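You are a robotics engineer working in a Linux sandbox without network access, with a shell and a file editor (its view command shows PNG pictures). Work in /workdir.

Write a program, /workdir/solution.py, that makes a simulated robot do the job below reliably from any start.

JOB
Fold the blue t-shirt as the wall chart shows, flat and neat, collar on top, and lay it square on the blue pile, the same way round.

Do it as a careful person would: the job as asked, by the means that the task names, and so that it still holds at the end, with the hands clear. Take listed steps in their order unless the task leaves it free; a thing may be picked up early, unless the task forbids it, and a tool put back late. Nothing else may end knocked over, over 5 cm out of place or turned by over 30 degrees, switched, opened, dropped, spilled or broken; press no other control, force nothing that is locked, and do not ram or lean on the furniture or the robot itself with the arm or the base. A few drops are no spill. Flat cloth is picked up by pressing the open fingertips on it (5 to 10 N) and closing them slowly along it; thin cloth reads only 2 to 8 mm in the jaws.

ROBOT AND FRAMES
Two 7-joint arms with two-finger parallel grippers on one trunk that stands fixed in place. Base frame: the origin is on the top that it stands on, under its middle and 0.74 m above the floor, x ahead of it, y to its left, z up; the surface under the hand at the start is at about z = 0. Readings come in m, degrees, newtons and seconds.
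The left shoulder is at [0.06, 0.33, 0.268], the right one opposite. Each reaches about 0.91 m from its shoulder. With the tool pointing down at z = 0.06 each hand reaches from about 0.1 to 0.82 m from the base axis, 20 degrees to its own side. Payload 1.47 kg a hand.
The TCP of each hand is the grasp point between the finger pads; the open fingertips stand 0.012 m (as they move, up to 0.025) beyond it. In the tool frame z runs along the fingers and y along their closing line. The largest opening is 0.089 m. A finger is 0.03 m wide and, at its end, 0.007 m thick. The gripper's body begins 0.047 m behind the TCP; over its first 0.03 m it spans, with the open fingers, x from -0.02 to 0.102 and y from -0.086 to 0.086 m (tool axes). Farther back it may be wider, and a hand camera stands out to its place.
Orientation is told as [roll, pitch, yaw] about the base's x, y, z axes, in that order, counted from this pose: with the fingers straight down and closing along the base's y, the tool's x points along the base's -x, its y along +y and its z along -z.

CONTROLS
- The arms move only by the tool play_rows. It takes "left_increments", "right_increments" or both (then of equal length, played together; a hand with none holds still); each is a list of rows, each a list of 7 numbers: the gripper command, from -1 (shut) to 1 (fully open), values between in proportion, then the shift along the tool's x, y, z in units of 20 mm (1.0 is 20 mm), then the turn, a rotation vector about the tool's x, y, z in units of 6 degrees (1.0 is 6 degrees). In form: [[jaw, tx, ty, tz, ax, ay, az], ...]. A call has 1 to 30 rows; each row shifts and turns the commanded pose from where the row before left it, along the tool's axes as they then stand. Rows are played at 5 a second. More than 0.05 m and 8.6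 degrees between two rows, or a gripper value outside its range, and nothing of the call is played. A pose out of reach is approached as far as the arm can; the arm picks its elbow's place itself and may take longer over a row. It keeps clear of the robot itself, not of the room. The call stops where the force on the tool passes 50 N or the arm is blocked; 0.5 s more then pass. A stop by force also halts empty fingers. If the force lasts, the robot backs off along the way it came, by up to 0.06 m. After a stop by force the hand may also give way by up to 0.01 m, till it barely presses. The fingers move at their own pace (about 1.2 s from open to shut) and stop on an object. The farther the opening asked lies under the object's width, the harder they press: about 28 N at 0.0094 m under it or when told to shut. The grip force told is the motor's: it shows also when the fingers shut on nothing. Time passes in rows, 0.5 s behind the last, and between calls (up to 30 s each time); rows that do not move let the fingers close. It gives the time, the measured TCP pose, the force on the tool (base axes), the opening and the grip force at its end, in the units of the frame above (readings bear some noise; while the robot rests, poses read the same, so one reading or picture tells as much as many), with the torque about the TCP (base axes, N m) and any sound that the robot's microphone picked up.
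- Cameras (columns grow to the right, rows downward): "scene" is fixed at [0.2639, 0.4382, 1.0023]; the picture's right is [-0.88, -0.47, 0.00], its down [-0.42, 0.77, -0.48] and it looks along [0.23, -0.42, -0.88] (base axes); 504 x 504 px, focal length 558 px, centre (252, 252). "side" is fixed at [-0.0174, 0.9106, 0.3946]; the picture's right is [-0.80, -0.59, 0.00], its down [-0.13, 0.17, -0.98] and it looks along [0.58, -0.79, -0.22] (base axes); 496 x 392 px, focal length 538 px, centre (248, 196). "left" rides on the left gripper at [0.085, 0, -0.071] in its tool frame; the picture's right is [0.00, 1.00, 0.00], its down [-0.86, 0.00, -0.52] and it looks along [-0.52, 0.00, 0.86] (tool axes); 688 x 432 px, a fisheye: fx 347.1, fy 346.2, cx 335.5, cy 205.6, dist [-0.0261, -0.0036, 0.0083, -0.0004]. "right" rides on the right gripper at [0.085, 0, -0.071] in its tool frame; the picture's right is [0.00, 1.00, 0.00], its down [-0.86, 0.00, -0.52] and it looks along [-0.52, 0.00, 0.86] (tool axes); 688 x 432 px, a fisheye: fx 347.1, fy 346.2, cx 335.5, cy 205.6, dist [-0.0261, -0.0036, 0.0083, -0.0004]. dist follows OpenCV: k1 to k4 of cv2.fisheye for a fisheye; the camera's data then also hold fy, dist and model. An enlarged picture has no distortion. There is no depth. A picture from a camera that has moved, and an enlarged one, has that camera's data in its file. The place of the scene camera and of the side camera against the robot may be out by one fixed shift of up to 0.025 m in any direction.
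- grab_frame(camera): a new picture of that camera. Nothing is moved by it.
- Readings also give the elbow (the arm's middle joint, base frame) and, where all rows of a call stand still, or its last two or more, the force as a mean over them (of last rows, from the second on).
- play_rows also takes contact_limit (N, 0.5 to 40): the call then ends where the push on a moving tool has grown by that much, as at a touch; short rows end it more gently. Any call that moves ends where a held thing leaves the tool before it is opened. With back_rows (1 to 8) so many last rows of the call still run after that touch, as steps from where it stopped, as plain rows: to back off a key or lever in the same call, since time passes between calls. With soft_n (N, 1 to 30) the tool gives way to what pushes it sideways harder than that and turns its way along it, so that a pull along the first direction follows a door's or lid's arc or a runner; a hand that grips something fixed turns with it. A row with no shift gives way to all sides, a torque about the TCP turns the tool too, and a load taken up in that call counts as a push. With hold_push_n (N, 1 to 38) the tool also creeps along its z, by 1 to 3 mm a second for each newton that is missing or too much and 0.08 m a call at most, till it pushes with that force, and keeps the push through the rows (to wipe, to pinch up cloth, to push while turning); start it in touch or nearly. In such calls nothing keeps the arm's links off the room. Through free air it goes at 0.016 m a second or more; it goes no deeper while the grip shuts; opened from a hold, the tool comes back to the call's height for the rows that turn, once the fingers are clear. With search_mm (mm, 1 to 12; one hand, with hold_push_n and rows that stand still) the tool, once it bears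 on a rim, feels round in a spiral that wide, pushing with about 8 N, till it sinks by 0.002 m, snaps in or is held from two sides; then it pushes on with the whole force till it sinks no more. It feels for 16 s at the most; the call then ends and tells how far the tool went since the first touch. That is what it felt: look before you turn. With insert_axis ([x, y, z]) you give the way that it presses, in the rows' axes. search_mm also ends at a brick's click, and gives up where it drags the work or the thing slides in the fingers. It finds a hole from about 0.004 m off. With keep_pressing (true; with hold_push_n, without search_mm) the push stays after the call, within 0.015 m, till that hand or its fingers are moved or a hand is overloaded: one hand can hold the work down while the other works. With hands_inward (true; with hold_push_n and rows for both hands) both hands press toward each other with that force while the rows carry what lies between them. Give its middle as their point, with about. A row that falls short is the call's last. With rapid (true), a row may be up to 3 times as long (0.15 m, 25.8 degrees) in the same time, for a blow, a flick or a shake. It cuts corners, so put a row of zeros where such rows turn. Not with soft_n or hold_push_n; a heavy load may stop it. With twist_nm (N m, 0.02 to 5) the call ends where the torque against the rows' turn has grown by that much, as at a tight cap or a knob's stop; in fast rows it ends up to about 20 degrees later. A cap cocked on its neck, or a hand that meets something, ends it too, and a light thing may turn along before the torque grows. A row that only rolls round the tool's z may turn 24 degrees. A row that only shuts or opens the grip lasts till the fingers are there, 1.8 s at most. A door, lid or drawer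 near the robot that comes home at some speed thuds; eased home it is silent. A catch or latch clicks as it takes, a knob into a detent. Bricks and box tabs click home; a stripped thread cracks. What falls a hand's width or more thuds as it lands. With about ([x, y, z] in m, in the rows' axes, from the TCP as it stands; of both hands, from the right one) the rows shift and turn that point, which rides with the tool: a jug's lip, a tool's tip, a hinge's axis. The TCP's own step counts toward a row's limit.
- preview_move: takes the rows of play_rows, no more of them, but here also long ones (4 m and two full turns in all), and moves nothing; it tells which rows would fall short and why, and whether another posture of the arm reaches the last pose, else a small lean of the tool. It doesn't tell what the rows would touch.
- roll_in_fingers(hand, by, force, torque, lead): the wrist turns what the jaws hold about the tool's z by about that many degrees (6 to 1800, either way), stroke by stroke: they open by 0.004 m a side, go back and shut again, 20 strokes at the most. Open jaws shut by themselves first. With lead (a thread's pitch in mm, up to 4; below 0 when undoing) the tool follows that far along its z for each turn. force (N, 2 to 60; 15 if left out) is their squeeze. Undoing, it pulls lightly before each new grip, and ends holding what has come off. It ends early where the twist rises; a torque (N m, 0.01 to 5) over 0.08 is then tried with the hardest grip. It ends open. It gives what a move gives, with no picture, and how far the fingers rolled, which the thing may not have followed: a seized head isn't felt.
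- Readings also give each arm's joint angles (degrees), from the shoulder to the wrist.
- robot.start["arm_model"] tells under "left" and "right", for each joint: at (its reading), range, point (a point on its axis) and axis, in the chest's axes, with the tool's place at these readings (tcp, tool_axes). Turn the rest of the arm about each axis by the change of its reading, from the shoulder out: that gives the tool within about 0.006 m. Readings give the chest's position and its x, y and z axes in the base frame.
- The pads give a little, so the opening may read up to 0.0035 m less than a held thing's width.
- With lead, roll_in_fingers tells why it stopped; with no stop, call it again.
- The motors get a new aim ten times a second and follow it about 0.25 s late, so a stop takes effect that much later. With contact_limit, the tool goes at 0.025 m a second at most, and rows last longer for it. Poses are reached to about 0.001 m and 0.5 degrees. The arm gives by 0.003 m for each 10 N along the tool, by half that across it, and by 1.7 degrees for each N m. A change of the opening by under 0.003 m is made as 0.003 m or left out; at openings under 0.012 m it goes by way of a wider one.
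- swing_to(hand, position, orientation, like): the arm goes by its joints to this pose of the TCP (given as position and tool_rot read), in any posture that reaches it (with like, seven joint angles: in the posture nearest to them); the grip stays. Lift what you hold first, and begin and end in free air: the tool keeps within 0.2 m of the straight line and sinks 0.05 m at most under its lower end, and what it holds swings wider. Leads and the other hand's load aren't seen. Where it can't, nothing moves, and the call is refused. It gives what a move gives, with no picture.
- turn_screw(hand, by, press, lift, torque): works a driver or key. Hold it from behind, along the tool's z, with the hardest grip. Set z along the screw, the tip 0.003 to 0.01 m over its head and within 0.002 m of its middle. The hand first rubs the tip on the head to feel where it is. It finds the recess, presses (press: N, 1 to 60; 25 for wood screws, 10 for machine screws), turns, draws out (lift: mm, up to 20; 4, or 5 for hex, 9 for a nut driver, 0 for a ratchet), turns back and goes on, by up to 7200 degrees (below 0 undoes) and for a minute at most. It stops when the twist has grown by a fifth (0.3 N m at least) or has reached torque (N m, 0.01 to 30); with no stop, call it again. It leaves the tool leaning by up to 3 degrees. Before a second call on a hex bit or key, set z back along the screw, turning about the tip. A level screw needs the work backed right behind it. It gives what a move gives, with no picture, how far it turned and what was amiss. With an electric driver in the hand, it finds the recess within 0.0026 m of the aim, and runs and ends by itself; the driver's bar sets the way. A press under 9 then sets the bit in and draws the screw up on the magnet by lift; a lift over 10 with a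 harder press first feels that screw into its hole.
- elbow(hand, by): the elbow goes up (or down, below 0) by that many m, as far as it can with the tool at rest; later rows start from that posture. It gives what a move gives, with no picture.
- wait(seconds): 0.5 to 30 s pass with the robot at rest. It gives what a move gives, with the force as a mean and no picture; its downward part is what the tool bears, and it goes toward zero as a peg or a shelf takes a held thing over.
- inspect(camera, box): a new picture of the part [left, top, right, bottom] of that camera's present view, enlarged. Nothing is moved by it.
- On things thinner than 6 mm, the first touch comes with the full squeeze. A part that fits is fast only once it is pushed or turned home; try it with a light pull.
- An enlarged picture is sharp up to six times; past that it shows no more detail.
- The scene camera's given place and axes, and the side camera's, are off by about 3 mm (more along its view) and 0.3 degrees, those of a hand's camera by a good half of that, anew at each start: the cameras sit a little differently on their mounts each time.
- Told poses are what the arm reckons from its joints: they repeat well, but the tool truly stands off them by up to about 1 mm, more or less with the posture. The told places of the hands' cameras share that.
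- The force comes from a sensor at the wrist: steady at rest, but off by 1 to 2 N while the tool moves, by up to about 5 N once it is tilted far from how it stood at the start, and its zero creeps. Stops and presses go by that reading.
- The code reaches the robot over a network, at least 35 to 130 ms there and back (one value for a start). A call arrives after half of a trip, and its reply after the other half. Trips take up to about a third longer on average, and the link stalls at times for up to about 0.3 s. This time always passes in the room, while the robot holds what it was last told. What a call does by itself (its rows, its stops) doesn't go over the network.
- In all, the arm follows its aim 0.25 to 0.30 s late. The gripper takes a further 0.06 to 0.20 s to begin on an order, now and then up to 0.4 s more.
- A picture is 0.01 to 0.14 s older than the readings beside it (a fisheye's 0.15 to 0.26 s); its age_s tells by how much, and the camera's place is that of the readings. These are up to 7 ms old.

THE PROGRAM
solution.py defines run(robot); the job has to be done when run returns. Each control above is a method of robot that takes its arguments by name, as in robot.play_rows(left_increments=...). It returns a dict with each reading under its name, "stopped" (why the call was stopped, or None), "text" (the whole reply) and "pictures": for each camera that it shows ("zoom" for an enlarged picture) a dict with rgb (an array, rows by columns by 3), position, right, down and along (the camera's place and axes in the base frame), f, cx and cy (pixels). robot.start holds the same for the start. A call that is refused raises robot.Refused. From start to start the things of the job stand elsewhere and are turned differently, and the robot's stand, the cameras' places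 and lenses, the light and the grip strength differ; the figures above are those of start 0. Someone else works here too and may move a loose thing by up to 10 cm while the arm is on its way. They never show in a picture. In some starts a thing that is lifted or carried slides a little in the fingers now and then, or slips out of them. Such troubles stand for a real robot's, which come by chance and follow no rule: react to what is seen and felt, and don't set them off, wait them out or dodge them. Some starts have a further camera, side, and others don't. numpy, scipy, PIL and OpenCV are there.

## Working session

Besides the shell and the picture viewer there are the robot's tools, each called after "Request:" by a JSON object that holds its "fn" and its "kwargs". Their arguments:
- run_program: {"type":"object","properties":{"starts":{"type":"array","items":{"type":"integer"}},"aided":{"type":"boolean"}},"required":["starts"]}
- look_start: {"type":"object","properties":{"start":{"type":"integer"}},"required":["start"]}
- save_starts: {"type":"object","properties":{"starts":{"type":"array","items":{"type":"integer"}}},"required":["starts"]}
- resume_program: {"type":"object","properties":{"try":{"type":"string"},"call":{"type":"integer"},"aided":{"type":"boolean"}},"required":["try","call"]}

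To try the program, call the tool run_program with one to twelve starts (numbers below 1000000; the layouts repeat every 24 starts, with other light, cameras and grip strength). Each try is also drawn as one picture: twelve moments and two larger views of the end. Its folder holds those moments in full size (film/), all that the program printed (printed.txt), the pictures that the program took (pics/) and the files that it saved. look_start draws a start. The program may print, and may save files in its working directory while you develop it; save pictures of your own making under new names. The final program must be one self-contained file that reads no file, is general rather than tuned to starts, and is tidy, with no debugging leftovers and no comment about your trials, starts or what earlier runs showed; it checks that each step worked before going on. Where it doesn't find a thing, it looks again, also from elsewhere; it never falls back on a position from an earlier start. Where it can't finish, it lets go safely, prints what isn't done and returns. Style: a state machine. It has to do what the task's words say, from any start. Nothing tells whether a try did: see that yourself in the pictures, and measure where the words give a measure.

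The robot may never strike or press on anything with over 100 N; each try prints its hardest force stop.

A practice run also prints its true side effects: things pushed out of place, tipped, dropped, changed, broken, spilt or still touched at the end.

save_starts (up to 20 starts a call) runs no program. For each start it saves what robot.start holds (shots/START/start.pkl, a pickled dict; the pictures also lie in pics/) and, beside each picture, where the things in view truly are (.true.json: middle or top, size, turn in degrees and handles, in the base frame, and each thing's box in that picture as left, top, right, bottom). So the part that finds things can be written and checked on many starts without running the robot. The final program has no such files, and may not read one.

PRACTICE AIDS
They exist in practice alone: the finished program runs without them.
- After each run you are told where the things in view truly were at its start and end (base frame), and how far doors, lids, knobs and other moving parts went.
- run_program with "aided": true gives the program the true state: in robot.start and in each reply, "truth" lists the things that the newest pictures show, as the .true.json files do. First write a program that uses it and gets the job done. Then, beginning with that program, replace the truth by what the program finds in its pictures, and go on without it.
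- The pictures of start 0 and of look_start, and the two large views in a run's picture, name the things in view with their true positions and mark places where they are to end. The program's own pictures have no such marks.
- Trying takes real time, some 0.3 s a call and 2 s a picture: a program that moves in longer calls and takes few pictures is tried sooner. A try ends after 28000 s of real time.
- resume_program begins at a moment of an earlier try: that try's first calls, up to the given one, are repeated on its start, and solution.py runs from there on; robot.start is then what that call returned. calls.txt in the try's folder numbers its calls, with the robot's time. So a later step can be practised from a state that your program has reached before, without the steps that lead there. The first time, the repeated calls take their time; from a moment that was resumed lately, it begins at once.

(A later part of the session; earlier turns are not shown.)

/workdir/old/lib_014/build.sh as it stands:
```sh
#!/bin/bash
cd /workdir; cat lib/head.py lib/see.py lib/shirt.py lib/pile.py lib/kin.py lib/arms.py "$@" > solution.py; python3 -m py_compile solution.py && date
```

```bash
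cd /workdir; ls; wc -l lib/*.py solution.py; cat lib/build.sh; cat lib/job3.py
```

```text
__pycache__
e1.py
e2.py
e3.py
e4.py
lib
log.txt
old
pics
runs
shots
solution.py
start0
t.py
t10.py
t11.py
t12.py
t13.py
t14.py
t15.py
t16.py
t2.py
t3.py
t4.py
t5.py
t6.py
t7.py
t8.py
t9.py
v
x.py
   177 lib/arms.py
   108 lib/base.py
    29 lib/cam.py
    34 lib/dev.py
    37 lib/e15.py
   207 lib/exp.py
    57 lib/head.py
   418 lib/job1.py
   444 lib/job2.py
   423 lib/job2core.py
   506 lib/job3.py
   160 lib/kin.py
    60 lib/mock.py
    13 lib/mont.py
   174 lib/moves.py
    41 lib/pile.py
     3 lib/s.py
    99 lib/see.py
    89 lib/shape.py
   111 lib/shirt.py
    34 lib/vis.py
  1325 solution.py
  4549 total
#!/bin/bash
cd /workdir; cat lib/head.py lib/see.py lib/shirt.py lib/pile.py lib/kin.py lib/moves.py lib/arms.py "$@" > solution.py; python3 -m py_compile solution.py && date


MOST_STEPS = 34
EYE_HEIGHT = 0.56
VANTAGES = (("left", (0.34, 0.18)), ("right", (0.34, -0.18)), ("left", (0.45, 0.35)), ("right", (0.5, -0.05)))


class Job:
    """A state machine: each state is a method that does one step and returns the next state."""

    def __init__(self, robot):
        self.arms = Arms(robot)
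        self.room = self.table = self.pile = None
        self.expected = None
        self.released = []
        self.done = [None, None]
        self.scores = []
        self.sides = ()

    # Looking

    def pictures(self, hand, over):
        """Two pictures, ahead and down, from one point high above the table, and that point."""
        eye = np.array([*over, EYE_HEIGHT])
        if self.room is not None:
            near = length(GRID - SHOULDER[hand][:2])[..., 0] < 0.46
            spots = GRID[near & (self.room.from_tall > 0.13) & (GRID[..., 0] > 0.28) & (SIDE[hand] * GRID[..., 1] > 0.03)]
            if len(spots):
                eye[:2] = spots[np.argmin(length(spots - eye[:2]))]
        self.arms.rest()
        pictures = []
        for lean in (36, 8):
            self.arms.move({hand: [*(eye - tool_axes(0, (lean, 0)) @ CAMERA_ON_HAND), 0, lean, 0]}, rest=1)
            pictures.append(self.arms.picture(hand))
        self.arms.rest()
        return pictures, np.array(pictures[-1]["position"])

    def look(self, over, height=0.003):
        """Find the pile and the shirt, from above the place over or else from elsewhere."""
        for hand, spot in (("left", over), *VANTAGES[1:]):
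            pictures, eye = self.pictures(hand, spot)
            pile = find_pile(View(pictures, PILE_TOP - 0.002), self.pile)
            if np.linalg.norm(pile[:2] - self.table.pile[:2]) > 0.025 and self.done[-1] != "pile":
                log("PILE MOVED", self.pile, pile)  #DEV
                self.pile, self.table = pile, Table(self.room, pile)
            self.view, self.hidden = View(pictures, height), shadow_of(self.pile, eye)
            found = pieces(ndimage.binary_opening(self.view.cloth & ~self.hidden & (self.room.from_tall > -0.03)))
            if found and area(found[0]) > 0.004:
                break
        else:
            found = [filled(placed(rectangle(FOLDED - 0.02), self.pile))]
        self.shirt = Outline(found[0])
        self.note()  #DEV

    def note(self):  #DEV
        T = [t for t in self.arms.now.get('truth', []) if t['name'] == 'blue t-shirt']  #DEV
        log("LOOK", self.arms.n, "pile", self.pile, "area", round(self.shirt.area, 4), *([T[0]['own_corners'], T[0]['neck'], T[0]['lies_open'], T[0]['top_z']] if T else []))  #DEV

    def tip(self, pose, way, low=-1.0, high=1.0):
        """The point of the rim that stands out farthest this way in the frame pose, among those with x from low to high."""
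        rim = local(self.shirt.pts, pose)
        return rim[np.argmax(rim @ unit(way) - ((rim[:, 0] < low) | (rim[:, 0] > high)))]

    def edge(self, pose, point, way):
        """Where the cloth ends on the line through point along way, in the frame pose."""
        off = local(self.shirt.pts, pose) - point
        return point + np.multiply(way, (off @ way)[np.argmax(off @ way - 10 * np.maximum(np.abs(off @ turned(way, 90)) - 0.004, 0))])

    def flank(self, pose, side, low, high):
        """How far the cloth reaches to one side, at every centimetre from low to high."""
        return np.array([side * self.edge(pose, (u, 0), (0, side))[1] for u in np.arange(low, high, 0.01)])

    def inward(self, point):
        return unit(GRID[self.shirt.mask & (length(GRID - point)[..., 0] < 0.035)].mean(0) - point)

    def box(self, turn):
        """The cloth's upright box, headed about as turn: the pose of the middle of its near end, and its length and width."""
        turn += (cv2.minAreaRect(self.shirt.pts.astype(np.float32))[2] - turn + 45) % 90 - 45
        low, high = np.percentile(local(self.shirt.pts, [0, 0, turn]), [1, 99], axis=0)
        pose = np.array([*turned([low[0], 0], turn), turn])
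        left, right = (np.median(self.flank(pose, side, 0.02, high[0] - low[0] - 0.05)) for side in (1, -1))
        return np.array([*placed((0, (left - right) / 2), pose), turn]), np.array([high[0] - low[0], left + right])

    # Choosing

    def choose(self, options, least=-0.012):
        """The best of the options (score, paths, ...) that the arms can carry out, or None."""
        for option in sorted(options, key=lambda option: -option[0])[:16]:
            if option[0] > least and self.arms.can(option[1]):
                return option
        return None

    def choose_way(self, ways):
        option = self.choose([(spare, paths) for paths, spare in ways])
        log("   way", np.round(most(ways), 3), option and (np.round(option[0], 3), *[np.round(q[[0, -1], 3:]).tolist() for q in option[1].values()]))  #DEV
        return option and option[1]

    def step(self, name):
        if len(self.done) > MOST_STEPS:
            raise Unfinished("the shirt does not lie neatly folded on the pile after many attempts")
        self.done.append(name)

    def level_at(self, point):
        """The height of what the cloth lies on at this point."""
        return PILE_TOP if np.all(np.abs(local(point, self.pile)) < FOLDED / 2 + 0.012) else 0.0

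    # States

    def survey(self):
        """Map the table with both hand cameras and find the pile and the shirt."""
        arms = self.arms
        arms.spin({hand: arms.pose(hand)[3] - SIDE[hand] * arms.now[hand + "_joint angles"][6] for hand in HANDS})
        arms.move({hand: [*REST[hand], 0, 0, 0] for hand in HANDS})
        bare, blue = np.zeros((2, *CELLS), bool)
        views = []
        for hand, spot in VANTAGES:
            pictures, eye = self.pictures(hand, spot)
            view = View(pictures)
            views.append((view, eye))
            bare |= view.bare
            blue |= view.cloth & grown(view.bare & (length(GRID - eye[:2])[..., 0] < 0.33), 0.12)
            self.room = Room(bare, blue)
            self.pile = find_pile(View(pictures, PILE_TOP - 0.002), self.pile)
            if len(views) > 1 and self.pile is not None:
                break
        else:
            raise Unfinished("no blue pile was found, so the shirt was left as it lay")
        self.table = Table(self.room, self.pile)
        self.look(VANTAGES[0][1])
        return self.judge

    def judge(self):
        """Tell from the outline how the shirt lies, and what it needs next."""
        self.sides = (1, -1)
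        fits = self.shirt.find(SHIRT) if self.shirt.area > 0.065 else []
        score, self.pose = fits[0] if fits else (0.0, None)
        self.scores.append((self.done[-1], score))
        if score < 0.245:
            span = length(self.shirt.pts[::4, None] - self.shirt.pts[::4]).max()
            log("JUDGE unknown", fits[:1], round(span, 3))  #DEV
            return self.spread if self.done[-1] == "string" and (span > 0.44 or self.done[-2] == "string") else self.string_out
        ink = local(GRID[self.shirt.mask & (self.view.gold | self.view.red)], self.pose)
        on_chest = np.all(np.abs(ink - WORD - [0.015, 0]) < [0.055, 0.06], 1).sum()
        self.face_up = bool(on_chest > 40 and on_chest > 0.7 * len(ink))
        self.sure = len(ink) > 40 or score > 0.68
        if not self.sure and self.expected is not None and abs(wrap(self.expected[0][2] - self.pose[2])) < 45:
            self.face_up, self.sure = self.expected[1], True
        self.hems = {side: self.tip(self.pose, (-1, side)) for side in (1, -1)}
        self.sleeves = {side: self.tip(self.pose, (0.2, side), low=0.22) for side in (1, -1)}
        self.hem_miss = {side: np.linalg.norm(self.hems[side] - HEM * [1, side]) for side in (1, -1)}
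        match, (u, v) = self.shirt.match(SHIRT, self.pose, 0.012), SHIRT.pts.T
        parts = [match[part].mean() for part in (u < 0.004, (u < 0.23) & (v > 0.15), (u < 0.23) & (v < -0.15), u > 0.405)]
        reach = min(abs(self.sleeves[side][1]) for side in (1, -1))
        tries = self.done[-3:].count("hem")
        log("JUDGE", round(score, 2), self.pose, "up" if self.face_up else "down", self.sure, len(ink), "parts", np.round(parts, 2), "hems", *self.hems.values(), "sleeves", *self.sleeves.values())  #DEV
        flat = min(parts) > 0.7 - 0.08 * tries and max(self.hem_miss.values()) < 0.035 and reach > (0.175 if tries < 2 else 0.15)
        if flat and not self.face_up and abs(wrap(self.pose[2])) > 45:
            first, later = prospects(self.room, self.pose, self.pile)
            log("   prospects", round(first, 3), round(later, 3))  #DEV
            if min(first, 0.025) + later > self.table.worth[0] - 0.02 or self.done[-1] == "berth":
                return self.fold_side
        return self.relay

    def string_out(self):
        """Lift the shirt by one tip and lay it out in a line, so that another tip comes to lie at the far end."""
        rim, mask = self.shirt.pts, self.shirt.mask
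        sharp = 1 - ndimage.gaussian_filter(mask.astype(np.float32), 0.014 / CELL)[cell(rim)]
        sharp += 0.6 * length(rim - self.shirt.middle)[:, 0] - 0.3 * (distance_to(self.hidden)[cell(rim)] < 0.04) - 0.3 * (self.room.from_tall[cell(rim)] < 0.07)
        if self.released:
            sharp += 4 * np.min([length(rim - point)[:, 0] for point in self.released], 0)
        self.step("string")
        stages = lay_stages(0.5, 0.01)
        shape = [(0, -0.03), (0.25, -0.08), (0.5, -0.05), (0.5, 0.05), (0.25, 0.08), (0, 0.03)]
        for _ in range(6):
            tip = rim[np.argmax(sharp)]
            inward = self.inward(tip)
            point = tip + 0.02 * inward
            first = np.array([[*point, self.level_at(point) + 0.005], [*self.shirt.middle, 0.28]])
            options = []
            for hand in HANDS:
                frames, fit = self.table.spots(shape, -SIDE[hand] * np.arange(30, 151, 10.0), [(hand, stages[0, :2], 0.7), (hand, (0, 0), 0.74)])
                p = np.concatenate([np.broadcast_to(first, (len(frames), 2, 3)), in_frames(frames, stages)], 1)
                bearing = bearing_of(hand, p, np.zeros(p.shape[:-1] + (2,)))
                again = self.graspable(np.c_[frames[:, :2] + 0.24 * toward(frames[:, 2]), frames[:, 2] + 90], (0, SIDE[hand] * 0.23))
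                for paths, spare in lone_paths(self.room, hand, p, heading(inward) + 90 + bearing - bearing[:, :1], sides=ANY_SIDE):
                    score = overall(spare, fit, again) - 3e-5 * np.abs(np.abs(frames[:, 2]) - 90) + 0.002 * SIDE[hand]
                    options += [(score[k], {hand: paths[hand][k]}, frames[k]) for k in np.argsort(-score)[[0, len(score) // 8]]]
            if option := self.choose(options, -0.5):
                break
            sharp[length(rim - tip)[:, 0] < 0.05] -= 10
        else:
            raise Unfinished("no hand can reach the shirt")
        _, paths, frame = option
        log("STRING", *paths, tip, frame, round(option[0], 3))  #DEV
        self.expected = None
        self.lay(paths, {hand: inward for hand in paths}, 0.3, frame)
        return self.judge

    def graspable(self, frames, point):
        """The room left with the left hand at this point of the frames and the right one at its mirror image."""
        left, right = (in_frames(frames, [(point[0], side * point[1], 0.003)]) for side in (1, -1))
        return most(pair_paths(self.room, left, right, frames[..., 2:] + 90 * np.sign(point[1]), sides=ANY_SIDE))

    def lay_options(self, left, right, hang, side, frames, *wishes):
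        """Ways to lift the cloth by two points and draw it down flat in one of the frames, the left hand on this side of its x."""
        half, middle, line = np.linalg.norm(left - right) / 2, (left + right) / 2, line_of(heading(left - right))
        first = np.broadcast_to([[*middle, 0.003], [*(middle + 0.7 * (self.shirt.middle - middle)), 0.6 * hang]], (len(frames), 2, 3))
        middles = np.concatenate([first, in_frames(frames, lay_stages(hang))], 1)
        lines = line + (line_of(frames[:, 2:] + 90 * side) - line) * [0, 0.3, 1, 1, 1]
        out = np.dstack([toward(lines) * half, 0 * lines])
        options = []
        for paths, spare in pair_paths(self.room, middles + out, middles - out, lines, sides=ANY_SIDE):
            score = overall(spare, *wishes) - 3e-5 * np.abs(lines[:, -1] - 90)
            options += [(score[k], {hand: q[k] for hand, q in paths.items()}, frames[k]) for k in np.argsort(-score)[[0, len(score) // 16]]]
        return sorted(options, key=lambda option: -option[0])[:5]

    def lay_spots(self, shape, half, side):
        """Frames in which cloth of this shape can be laid from two points 2 * half apart, and its room in them."""
        ends = ((lay_stages(shape[:, 0].max())[0, 0], 0.8), (0, 0.82))
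        reached = [(hand, (x, side * SIDE[hand] * half), far) for hand in HANDS for x, far in ends]
        return self.table.spots(shape * [1, side], np.arange(0, 201, 10.0) - 90 * side, reached, keep=8)

    def can_take(self, left, right):
        return self.graspable(np.array([*(left + right) / 2, line_of(heading(left - right)) - 90]), (0, np.linalg.norm(left - right) / 2)) > 0.003

    def lay(self, paths, inward, share, frame):
        self.arms.take(paths, inward, share)
        self.arms.carry({hand: q[:3] for hand, q in paths.items()}, ease=5)
        self.arms.carry({hand: q[[0, 3, 4]] for hand, q in paths.items()}, ease=3, step=0.04)
        self.arms.let_go(paths, -toward(frame[2]), 0.02 * (len(paths) - 1))
        self.look(placed((0.2, 0), frame))
        self.released = [q[-1, :2] for q in paths.values()]

    def spread(self):
        """Lift the shirt by the two ends of the line that it lies in, and lay it down spread."""
        self.step("spread")
        rim = self.shirt.pts[::2]
        tips = rim[list(np.unravel_index(np.argmax(length(rim[:, None] - rim)), (len(rim), len(rim))))]
        inward = np.array([self.inward(tip) for tip in tips])
        ends = tips + 0.02 * inward
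        half = np.linalg.norm(tips[0] - tips[1]) / 2
        shape = np.array([(-0.02, -half), (0.31, -0.14), (0.31, 0.14), (-0.02, half)])
        options = [(*option, dict(zip(HANDS, inward[order]))) for order in ([0, 1], [1, 0]) if self.can_take(*ends[order]) for side in (1, -1)
< truncated lines 302-319 >
...) in zip(recent, recent[1:]) if name and after < min(before + 0.04, 0.6)]
        pairs = [(cost + 0.04 * (name == self.done[-1]) + 0.1 * vain.count(name), name, placed([a, b], self.pose)) for cost, name, a, b in pairs if np.linalg.norm(a - b) > 0.18]
        return sorted(pairs, key=lambda pair: pair[0]) if len(vain) < 4 else []

    def relay(self):
        """Lift the shirt by the best pair of corners and lay it again, flatter, and at last face down in a berth."""
        options = []
        for cost, name, tips in self.grips():
            if options and -cost < max(option[0] for option in options) - 0.03:
                break
            inward = np.array([self.inward(tip) for tip in tips])
            ends = tips + 0.024 * inward
            for order in ([0, 1], [1, 0]):
                if not self.can_take(*ends[order]):
                    continue
                hold = Hold(*local(ends[order], self.pose))
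                shape = np.maximum(hold(shape_with((1, -1)) if name == "hem" else WHOLE), [-0.02, -1])
                for side in (1, -1):
                    face_up = self.face_up != (hold.sense * side < 0)
                    final = name == "hem" and not face_up and (hold.across[1] > 0) == self.face_up
                    if final:
                        frames, wishes = hold.frames(self.table.berths, side), [self.table.worth - self.table.worth[0] + 0.03] * 2
                    else:
                        frames, fit = self.lay_spots(shape, np.linalg.norm(ends[0] - ends[1]) / 2, side)
                        wishes = fit, np.maximum(self.graspable(hold.laid(frames, side), (0.017, (BODY - 0.017) * (1 if face_up else -1))), -0.08)
                    toll = cost + 0.04 + 0.05 * (name == "hem" and not final)
                    found = self.lay_options(*ends[order], shape[:, 0].max(), side, frames, *wishes)
                    log("   option", name, order[0], side, final, round(cost, 3), round(found[0][0] - toll, 3), found[0][2])  #DEV
                    options += [(score - toll, paths, frame, "berth" if final else name, dict(zip(HANDS, inward[order])), (hold.laid(frame, side), face_up))
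                                for score, paths, frame in found]
        if not (option := self.choose(options, -0.5)):
            self.scores.clear()
            return self.string_out
        score, paths, frame, name, inward, expected = option
        log("RELAY", name, paths["left"][0, :2], paths["right"][0, :2], frame, round(score, 3), "expect", expected, "turns", *[np.round(q[[0, -1], 3:]).tolist() for q in paths.values()])  #DEV
        self.step(name)
        self.expected = expected if self.sure else None
        self.lay(paths, inward, 0.8 if name in ("hem", "berth") else 0.5, frame)
        return self.judge

    def side_plan(self, side):
        """Where to take one side by hem and sleeve, and how far across to lay both."""
        hem = self.tip(self.pose, (-0.5, side), high=0.06) * [1, side] + [0.017, -SIDE_BITE]
        sleeve = self.tip(self.pose, (0, side), 0.27, 0.35) * [1, side] - [0, SIDE_BITE + 0.004]
        creases = np.full(2, CREASE)
        if len(self.sides) == 1:
            made = [np.median(self.flank(self.pose, -side, low, low + 0.1)) for low in (0.02, 0.26)]
            creases = np.clip(2 * CREASE - np.array(made), CREASE - 0.008, CREASE + 0.006)
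        for v in np.arange(sleeve[1], min(sleeve[1], 0.165) - 0.001, -0.01):
            clear = self.table.free[cell(placed([(sleeve[0] + du, side * (v + 0.045)) for du in (-0.015, 0.015)], self.pose))].min() > 0
            beyond = min(sleeve[1] - v, 0.02)
            ends = 2 * creases - [BODY - SIDE_BITE, v + beyond] - 0.004
            ways = side_fold(self.room, self.pose, side, (hem, (sleeve[0], v)), ends)
            if clear and most(ways) > 0.005:
                break
        log("   side", side, hem, sleeve, round(v, 3), clear, creases)  #DEV
        return [(spare - 0.02 * (not clear), paths, side) for paths, spare in ways]

    def fold_side(self):
        """Fold one side in with its sleeve, and check that its edge lies straight along the crease."""
        option = self.choose([option for side in self.sides for option in self.side_plan(side)], -0.005)
        if not option:
            return self.draw
        _, paths, side = option
        log("FOLD side", side, round(option[0], 3), *[np.round(q[[0, -1], 3:]).tolist() for q in paths.values()])  #DEV
        self.step("fold")
        way = toward(self.pose[2] - 90 * side)
        self.arms.take(paths, {hand: way for hand in HANDS}, 1.0)
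        self.arms.carry(paths, ease=2, step=0.03)
        self.arms.let_go(HANDS, way, 0.025, gap=0.028)
        self.sides = tuple(other for other in self.sides if other != side)
        return self.check_folds(self.pose)

    def check_folds(self, pose):
        """Find the partly folded shirt near pose; go on with it if the sides folded so far lie well."""
        self.look(placed((LENGTH / 2, 0), pose), 0.006)
        self.released, self.expected = [], None
        pattern = Pattern(shape_with(self.sides)[1:])
        fits = [self.shirt.settle(pattern, pose + [dx, dy, 0]) for dx in (-0.02, 0, 0.02) for dy in (-0.02, 0, 0.02)]
        self.pose = max(fits, key=lambda fit: self.shirt.score(pattern, fit))
        if self.sides:
            self.pose = self.shirt.settle(pattern, self.pose, self.sides[0] * pattern.pts[:, 1] > 0.01 - CREASE)
        flanks = [self.flank(self.pose, side, 0.02, 0.385) for side in (1, -1) if side not in self.sides]
        size = self.box(self.pose[2])[1]
        log("CHECK", self.sides, self.pose, "moved", local(self.pose[:2], pose), size, round(float(self.shirt.score(pattern, self.pose)), 2), *[np.round(f[::4] * 1000).astype(int) for f in flanks])  #DEV
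        if np.abs(np.array(flanks) - CREASE).max() > 0.024 or size[0] < LENGTH - 0.04 or not self.sides and abs(size[1] - FOLDED[1]) > 0.018:
            return self.judge
        return self.fold_side if self.sides else self.fold_hem

    def draw(self):
        """Slide the shirt, by its leading edge, to where the next fold can be made."""
        if self.done[-3:] == ["draw"] * 3:
            return self.relay if len(self.sides) == 2 else self.string_out
        shape = shape_with(self.sides)
        wide = {side: BODY - 0.017 if side in self.sides else CREASE - HEM_INSET for side in (1, -1)}
        edges = [((-1, 0), [(0, wide[1]), (0, -wide[-1])]), ((1, 0), [(0.3, min(wide[1], 0.11)), (0.3, -min(wide[-1], 0.11))])]
        edges += [((0, side), [(0.31 if side in self.sides else 0.35, 0), (0.02, 0)]) for side in (1, -1)]
        far, aside, turn = (v.ravel() for v in np.meshgrid(np.arange(0.03, 0.25, 0.03), np.arange(-45, 46, 15.0), np.arange(-30, 31, 7.5)))
        middle = np.array([LENGTH / 2, 0])
        options = []
        for way, points in edges:
            shifts = far[:, None] * toward(heading(way) + aside)
            moves = shifts[:, None] + turned(shape - middle, turn[:, None]) - (shape - middle)
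            targets = np.c_[placed(middle + shifts - turned(middle, turn), self.pose), self.pose[2] + turn]
            fit = self.table.fit(shape, targets)
            good = np.all(moves @ way > 0.5 * length(moves)[..., 0], 1) & (fit > min(self.table.fit(shape, self.pose), 0) - 0.003)
            if not good.any():
                continue
            grips = [self.edge(self.pose, point, way) - np.multiply(way, HEM_BITE) for point in points]
            if self.table.free[cell(placed(np.add(grips, np.multiply(way, 0.037)), self.pose))].min() < 0:
                continue
            first, later = prospects(self.room, targets[good], self.pile, self.sides)
            worth = np.minimum(first, 0.025) + later + 0.3 * np.minimum(fit[good], 0.015) - 0.02 * far[good] - 1e-4 * (np.abs(turn) + np.abs(aside) / 3)[good] - 0.005 * (way[0] > 0)
            for paths, spare in draw_ways(self.room, self.pose, targets[good], grips):
                score = worth + 0.2 * np.minimum(spare, 0.02) - (spare < 0)
                options += [(score[k], {hand: q[k] for hand, q in paths.items()}, targets[good][k], way) for k in np.argsort(-score)[[0, len(score) // 8]]]
        if not (option := self.choose(options, -0.2)):
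            return self.relay if len(self.sides) == 2 else self.string_out
        score, paths, target, way = option
        log("DRAW", way, self.pose, target, round(score, 3))  #DEV
        self.step("draw")
        self.arms.take(paths, {hand: -turned(way, self.pose[2]) for hand in HANDS}, 1.0, gap=0.034)
        self.arms.carry(paths, ease=2, step=0.025)
        self.arms.let_go(HANDS, turned(way, target[2]), 0.022)
        if len(self.sides) < 2:
            return self.check_folds(target)
        self.look(placed(middle, target))
        self.done.append("berth")
        return self.judge

    def fold_hem(self):
        """Fold the hem up to the collar."""
        pose, size = self.box(self.pose[2])
        starts = [self.edge(pose, (0, side * (np.median(self.flank(pose, side, 0.015, 0.06)) - HEM_INSET)), (-1, 0)) + [HEM_BITE, 0] for side in (1, -1)]
        across = np.subtract(*(np.median(self.flank(pose, side, size[0] - 0.12, size[0] - 0.05)) for side in (1, -1))) / 2
        end = min(2 * (size[0] - FOLDED[0]) - 0.028, size[0] - 0.035)
        if not (paths := self.choose_way(hem_fold(self.room, pose, starts, (end, across)))):
            return self.draw
        log("FOLD hem", size, *starts, round(end, 3), round(across, 3))  #DEV
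        self.step("fold")
        way = toward(pose[2])
        self.arms.take(paths, {hand: way for hand in HANDS}, 1.0, gap=0.032)
        self.arms.carry(paths, ease=2, step=0.035)
        self.arms.let_go(HANDS, way, 0.025, gap=0.02)
        self.face_up = False
        return self.check_packet(packet_pose(pose))

    def check_packet(self, pose):
        """Find the folded shirt near pose; go on with it if it is square and of the pile's size."""
        self.look(placed((FOLDED[0] / 2, 0), pose), 0.01)
        self.pose, self.size = self.box(pose[2])
        out = np.max(np.abs(local(self.shirt.pts, self.pose) - [self.size[0] / 2, 0]) - self.size / 2)
        fill = self.shirt.area / self.size.prod()
        log("PACKET", self.pose, "moved", local(self.pose[:2], pose), self.size, "out", round(out, 3), "fill", round(fill, 3))  #DEV
        if np.abs(self.size - FOLDED).max() > 0.02 or out > 0.014 or fill < 0.88:
            return self.judge
        self.floor = 0.0
        return self.onto_pile

    def packet_ways(self, targets, level, flip):
        half = self.size[1] / 2 - PACKET_INSET
        starts = [(PACKET_BITE, side * half) for side in (1, -1)]
        if not self.floor:
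            starts = [self.edge(self.pose, start, (-1, 0)) + [PACKET_BITE, 0] for start in starts]
        return packet_lay(self.room, self.pose, self.floor, targets, level, flip, self.size, starts)

    def lay_packet(self, paths, target):
        self.arms.take(paths, {hand: toward(self.pose[2]) for hand in HANDS}, 1.0, gap=0.045)
        self.arms.carry(paths, ease=2, step=0.048)
        self.arms.let_go(HANDS, -toward(target[2]), 0.008, gap=0.022)

    def onto_pile(self):
        """Lay the folded shirt on the pile, turning it over if it lies face down."""
        if not self.floor:
            pictures, _ = self.pictures("right", self.pile[:2])
            self.pile = find_pile(View(pictures, PILE_TOP - 0.002), self.pile)
        target = np.array([*placed((0.003, 0), self.pile), self.pile[2] - 0.7])
        if not (paths := self.choose_way(self.packet_ways(target, PILE_TOP, not self.face_up))):
            return self.move_packet
        log("TURN", self.pose, self.pile)  #DEV
        self.step("pile")
        self.lay_packet(paths, target)
        self.face_up = True
        return self.check_pile

    def move_packet(self):
        """Lay the folded shirt elsewhere on the table, from where it can be put on the pile."""
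        frames, fit = self.table.spots(rectangle(self.size + 0.02), np.arange(0, 360, 15.0), [(hand, (0, 0), 0.7) for hand in HANDS], keep=12)
        poses = np.c_[frames[:, :2] - self.size[0] / 2 * toward(frames[:, 2]), frames[:, 2]]
        onward = most(packet_lay(self.room, poses, 0.0, self.pile, PILE_TOP, not self.face_up))
        options = []
        for paths, spare in self.packet_ways(frames, 0.0, False):
            score = overall(spare + 0.008, fit, onward)
            options += [(score[k], {hand: q[k] for hand, q in paths.items()}, frames[k], poses[k]) for k in np.argsort(-score)[[0, 5, 15]]]
        if self.done[-2:] == ["shift"] * 2 or not (option := self.choose(options, -0.5)):
            return self.string_out
        score, paths, frame, pose = option
        log("SHIFT", self.pose, pose, round(score, 3))  #DEV
        self.step("shift")
        self.lay_packet(paths, frame)
        return self.check_packet(pose)

    def check_pile(self):
        """Measure how the shirt lies on the pile; lay it again if it is off."""
        pictures, _ = self.pictures("right", self.pile[:2])
        view = View(pictures, PILE_TOP + 0.016)
        near = [pose for pose in prints(view) if np.linalg.norm(pose[:2] - self.pile[:2]) < 0.15]
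        both = pieces(view.cloth & (length(GRID - self.pile[:2])[..., 0] < 0.25))
        rim = local(Outline(both[0]).pts, self.pile)
        log("END", [t for t in self.arms.now.get('truth', []) if 't-shirt' in t['name']])  #DEV
        log("ONPILE", [np.r_[local(p[:2], self.pile), wrap(p[2] - self.pile[2])] for p in near], rim.min(0), rim.max(0))  #DEV
        if not near:
            self.look(self.pile[:2])
            return self.string_out
        self.pose = np.array([*placed((FOLDED[0] / 2 - self.size[0], 0) - PRINT_ON_PILE, near[0]), near[0][2]])
        corners = local(placed(rectangle(self.size) + [self.size[0] / 2, 0], self.pose), self.pile)
        off = np.abs(corners - rectangle(self.size)).max()
        log("   off", round(off, 3), corners.round(3).tolist())  #DEV
        if off > 0.011 and self.done[-3:] != ["pile"] * 3:
            self.floor = PILE_TOP
            return self.onto_pile
        return None

    def recover(self):
        """Let go of whatever is held and look anew."""
        self.step("recover")
        self.arms.let_go([hand for hand in HANDS if self.arms.gap[hand] < OPEN] or HANDS)
        self.released, self.expected = [], None
        self.look(self.shirt.middle)
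        return self.judge


def run(robot):
    job = Job(robot)
    state = job.survey
    try:
        while state:
            try:
                state = state()
            except Mishap:
                log("MISHAP", sys.exc_info()[1])  #DEV
                state = job.recover
    except Unfinished as reason:
        print("Not done:", reason)
        log("UNFINISHED", reason)  #DEV
    except Exception: import traceback; log(traceback.format_exc()); raise  #DEV
```

```bash
cd /workdir; cat lib/moves.py
```

```text
ANY_SIDE = (0, 90, 180, 270)
CREASE = FOLDED[1] / 2
SIDE_BITE, HEM_BITE, PACKET_BITE = 0.018, 0.02, 0.025
HEM_INSET, PACKET_INSET = 0.015, 0.025
TAUT = 0.002


def in_frames(frames, pts):
    """Points (stage, 3) of each of the frames (..., 3) in the base frame."""
    pts = np.asarray(pts, float)
    xy = frames[..., None, :2] + turned(pts[:, :2], frames[..., 2:])
    return np.concatenate([xy, np.broadcast_to(pts[:, 2:], xy.shape[:-1] + (1,))], -1)


def line_of(deg):
    """A heading from the right hand to the left one, counted so that it never jumps while the arms are uncrossed."""
    return (deg + 90) % 360 - 90


def lay_stages(hang, drag=0.04):
    """The way of a hand that lays cloth of this length down along x, ending at the origin."""
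    return np.array([(hang + drag + 0.02, 0, hang + 0.02), (0.05, 0, 0.035), (0, 0, 0.012)])


def cover(polygon):
    """Points on the rim of a shape and inside it."""
    rim = resample(np.asarray(polygon, float), 0.035, closed=True)
    return np.vstack([rim, polygon, (rim[::2] + rim.mean(0)) / 2, (3 * rim[1::2] + rim.mean(0)) / 4, rim.mean(0)])


def overall(must, *wishes):
    """One score from the room that a move leaves and the room left for what is to follow."""
    terms = np.minimum([must, *wishes], 0.03)
    return terms.min(0) + 0.1 * terms.sum(0) - (must < 0.003)


def either_hand(room, a, b, line, lean=UPRIGHT, sides=(0, 180)):
    """Ways for the hands along a and b, whichever takes which; line is the heading from b to a."""
    line = line + np.zeros(a.shape[:-1])
    return pair_paths(room, a, b, line, lean, sides) + pair_paths(room, b, a, line + 180, lean, sides)


def side_fold(room, poses, side, starts=((0.017, BODY - SIDE_BITE), (0.31, 0.18)), ends=(0.046, 0.005), sides=(0, 180)):
    """Ways to take one side of the shirt by hem and sleeve, at starts, and to lay it over as far as ends."""
    arcs = []
    for (u, v), end in zip(starts, ends):
        rise = 0.35 * (v - end)
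        arcs.append(in_frames(poses, [(u, side * (v + share * (end - v)), z) for share, z in ((0, 0.003), (0.33, 0.003 + rise), (0.67, 0.011 + rise), (1, 0.011))]))
    return either_hand(room, arcs[1], arcs[0], poses[..., 2:], sides=sides)


def hem_fold(room, poses, starts=((HEM_BITE, CREASE - HEM_INSET), (HEM_BITE, HEM_INSET - CREASE)), end=(LENGTH - 0.045, 0.0)):
    """Ways to take the hem by its corners, at starts, and to lay its middle on end."""
    half = (starts[0][1] - starts[1][1]) / 2 + TAUT
    arcs = []
    for (u, v), side in zip(starts, (1, -1)):
        far, to = end[0] - u, end[1] + side * half
        arcs.append(in_frames(poses, [(u, v, 0.004), (u + 0.004, v + side * TAUT, 0.022), (u + 0.42 * far, (v + to) / 2, 0.42 * far),
                                      (u + 0.58 * far, (v + to) / 2, 0.42 * far), (end[0] - 0.03, to, 0.044), (end[0], to, 0.014)]))
    lean = toward(poses[..., 2:]) * np.array([10, 10, 0, 0, 0, 0])[:, None]
    return either_hand(room, *arcs, poses[..., 2:] + 90, lean)


def packet_lay(room, poses, floor, targets, level, flip, size=FOLDED, starts=((PACKET_BITE, CREASE - PACKET_INSET), (PACKET_BITE, PACKET_INSET - CREASE))):
    """Ways to lift the folded shirt by its fold and lay it on targets, turned over if flip.

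    poses are at the middle of the fold and targets at the middle of the shirt; floor and level are their heights.
    """
    hang = size[0] - PACKET_BITE
    high = hang + PILE_TOP + 0.02
    rest, drag = PACKET_BITE + 0.003 - size[0] / 2, 0.05
    poses, targets = np.broadcast_arrays(poses, targets)
    arcs = []
    for (u, v), side in zip(starts, (1, -1)):
        wide = v + side * TAUT
        to = -wide if flip else wide
        up = [(u, v, floor + 0.006), (u + 0.01, wide, floor + 0.025), (u + 0.6 * hang, wide, floor + 0.75 * hang), (u + 0.8 * hang, wide, high)]
        down = [(rest + hang + drag, to, high), (rest + hang + drag - 0.02, to, level + hang - 0.01), (rest + drag + 0.03, to, level + 0.054), (rest, to, level + 0.014)]
        arcs.append(np.concatenate([in_frames(poses, up), in_frames(targets, down)], -2))
    lines = np.where(np.arange(8) < 4, line_of(poses[..., 2:] + (-90 if flip else 90)), line_of(targets[..., 2:] + 90))
    return pair_paths(room, *(arcs[::-1] if flip else arcs), lines)


def draw_ways(room, pose, targets, grips):
    """Ways to slide the cloth from pose to targets by the two points grips of its leading edge."""
    middle = np.array([LENGTH / 2, 0])
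    shares, heights = np.array([0, 0.03, 0.5, 0.97, 1]), np.array([0.004, 0.014, 0.014, 0.014, 0.01])
    turn = pose[2] + shares * wrap(targets[:, 2:] - pose[2])
    centre = placed(middle, pose) + shares[:, None] * (targets[:, None, :2] + turned(middle, targets[:, 2:]) - placed(middle, pose))
    a, b = (np.dstack([centre + turned(grip - middle, turn), heights + 0 * turn]) for grip in np.asarray(grips))
    return either_hand(room, a, b, turn + heading(np.subtract(*grips)))


def packet_pose(poses):
    """The middle of the fold, once the hem of a shirt in these poses is up at its collar."""
    return np.concatenate([poses[..., :2] + turned([LENGTH - FOLDED[0], 0], poses[..., 2]), poses[..., 2:]], -1)


def folds(room, poses, pile, sides=(1, -1)):
    """The ways for the steps of the chart still to do, with the shirt face down in these poses and these sides still out."""
    return [*(side_fold(room, poses, side) for side in sides), hem_fold(room, poses), packet_lay(room, packet_pose(poses), 0.0, pile, PILE_TOP, True)]


def prospects(room, poses, pile, sides=(1, -1)):
    """The room that the next fold leaves in these poses, and a smaller sum for the steps after it."""
    spares = np.array([most(ways) for ways in folds(room, poses, pile, sides)])
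    spares[:len(sides)] = -np.sort(-spares[:len(sides)], 0)
    return spares[0], np.array([0.6, 0.45, 0.3])[-len(spares) + 1:] @ (np.clip(spares[1:], -0.01, 0.018) - 0.018)


def shape_with(sides):
    """The shirt's outline while these sides are still out."""
    return np.clip(WHOLE, [0, -0.205 if -1 in sides else -CREASE], [LENGTH, 0.205 if 1 in sides else CREASE])


class Hold:
    """The shirt as it hangs from two points of its pattern: x runs down, y toward the left hand's point."""

    def __init__(self, left, right):
        self.middle, self.across = (left + right) / 2, unit(left - right)
        self.sense = np.sign((np.array([LENGTH / 2, 0]) - self.middle) @ turned(self.across, -90))
        self.down = turned(self.across, -90) * self.sense

    def __call__(self, pts):
        return (pts - self.middle) @ np.array([self.down, self.across]).T

    def laid(self, frames, side):
        """Poses of the pattern once it is laid in the frames, the left hand on this side of their x."""
        origin = frames[..., :2] + turned(self(np.zeros(2)) * [1, side], frames[..., 2])
        return np.concatenate([origin, wrap(frames[..., 2:] + heading([self.down[0], side * self.across[0]]))], -1)

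    def frames(self, poses, side):
        """The frames in which to lay the shirt for its pattern to get these poses."""
        own = self.laid(np.zeros(3), side)
        turn = poses[..., 2] - own[2]
        return np.concatenate([poses[..., :2] - turned(own[:2], turn), turn[..., None]], -1)


class Table:
    """Where cloth can lie, and the berths: poses in which the shirt can be folded and turned onto the pile."""

    def __init__(self, room, pile):
        self.room, self.pile = room, pile
        self.free = np.minimum(room.from_any, signed_distance(filled(placed(rectangle(FOLDED + 0.015), pile))))
        reached = [(hand, (u, 0), 0.75) for hand in HANDS for u in (0, 0.31)]
        poses, fit = self.spots(shape_with((1, -1)), np.arange(60, 301, 10.0), reached, keep=60)
        first, later = np.concatenate([prospects(room, part, pile) for part in np.array_split(poses, 10)], 1)
        worth = np.minimum(np.minimum(first, 2 * fit), 0.025) + later + 0.1 * fit - 3e-5 * np.abs(poses[:, 2] - 180)
        best = np.argsort(-worth)[:160]
        self.berths, self.worth = poses[best], worth[best]
        log("BERTHS", len(poses), *[f"{poses[k]} {first[k]:.3f} {later[k]:.3f} {fit[k]:.3f} |" for k in best[[0, 20, -1]]])  #DEV

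    def fit(self, shape, frames):
        """The room that a shape has in each of the frames."""
        return np.minimum(self.free[cell(frames[..., None, :2] + turned(cover(shape), frames[..., 2:]))].min(-1), 0.03)

    def spots(self, shape, headings, reached, keep=10):
        """For each heading the frames in which a shape has most room, and that room.

        reached lists hands, the points of the frame that they have to get to, and how far they may stretch for it.
        """
        xy = GRID[::10, ::10][self.free[::10, ::10] > 0]
        frames = np.concatenate([np.broadcast_to(xy, (len(headings), *xy.shape)), np.broadcast_to(np.reshape(headings, (-1, 1, 1)), (len(headings), len(xy), 1))], -1)
        fit = rank = np.array([self.fit(shape, row) for row in frames])
        for hand, point, far in reached:
            p = frames[..., :2] + turned(point, frames[..., 2])
            d = length(p - SHOULDER[hand][:2])[..., 0]
            rank = np.min([rank, 0.5 * (far - d), d - 0.12, length(p)[..., 0] - 0.07, self.room.from_tall[cell(p)] - 0.025], 0)
        rank = rank - 0.03 * length(frames[..., :2] + turned(np.mean(shape, 0), frames[..., 2]) - [0.38, 0.1])[..., 0]
        best = np.arange(len(headings))[:, None], np.argsort(-rank, 1)[:, :keep]
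        good = rank[best] > rank.max() - 0.07
        return frames[best][good], fit[best][good]
```

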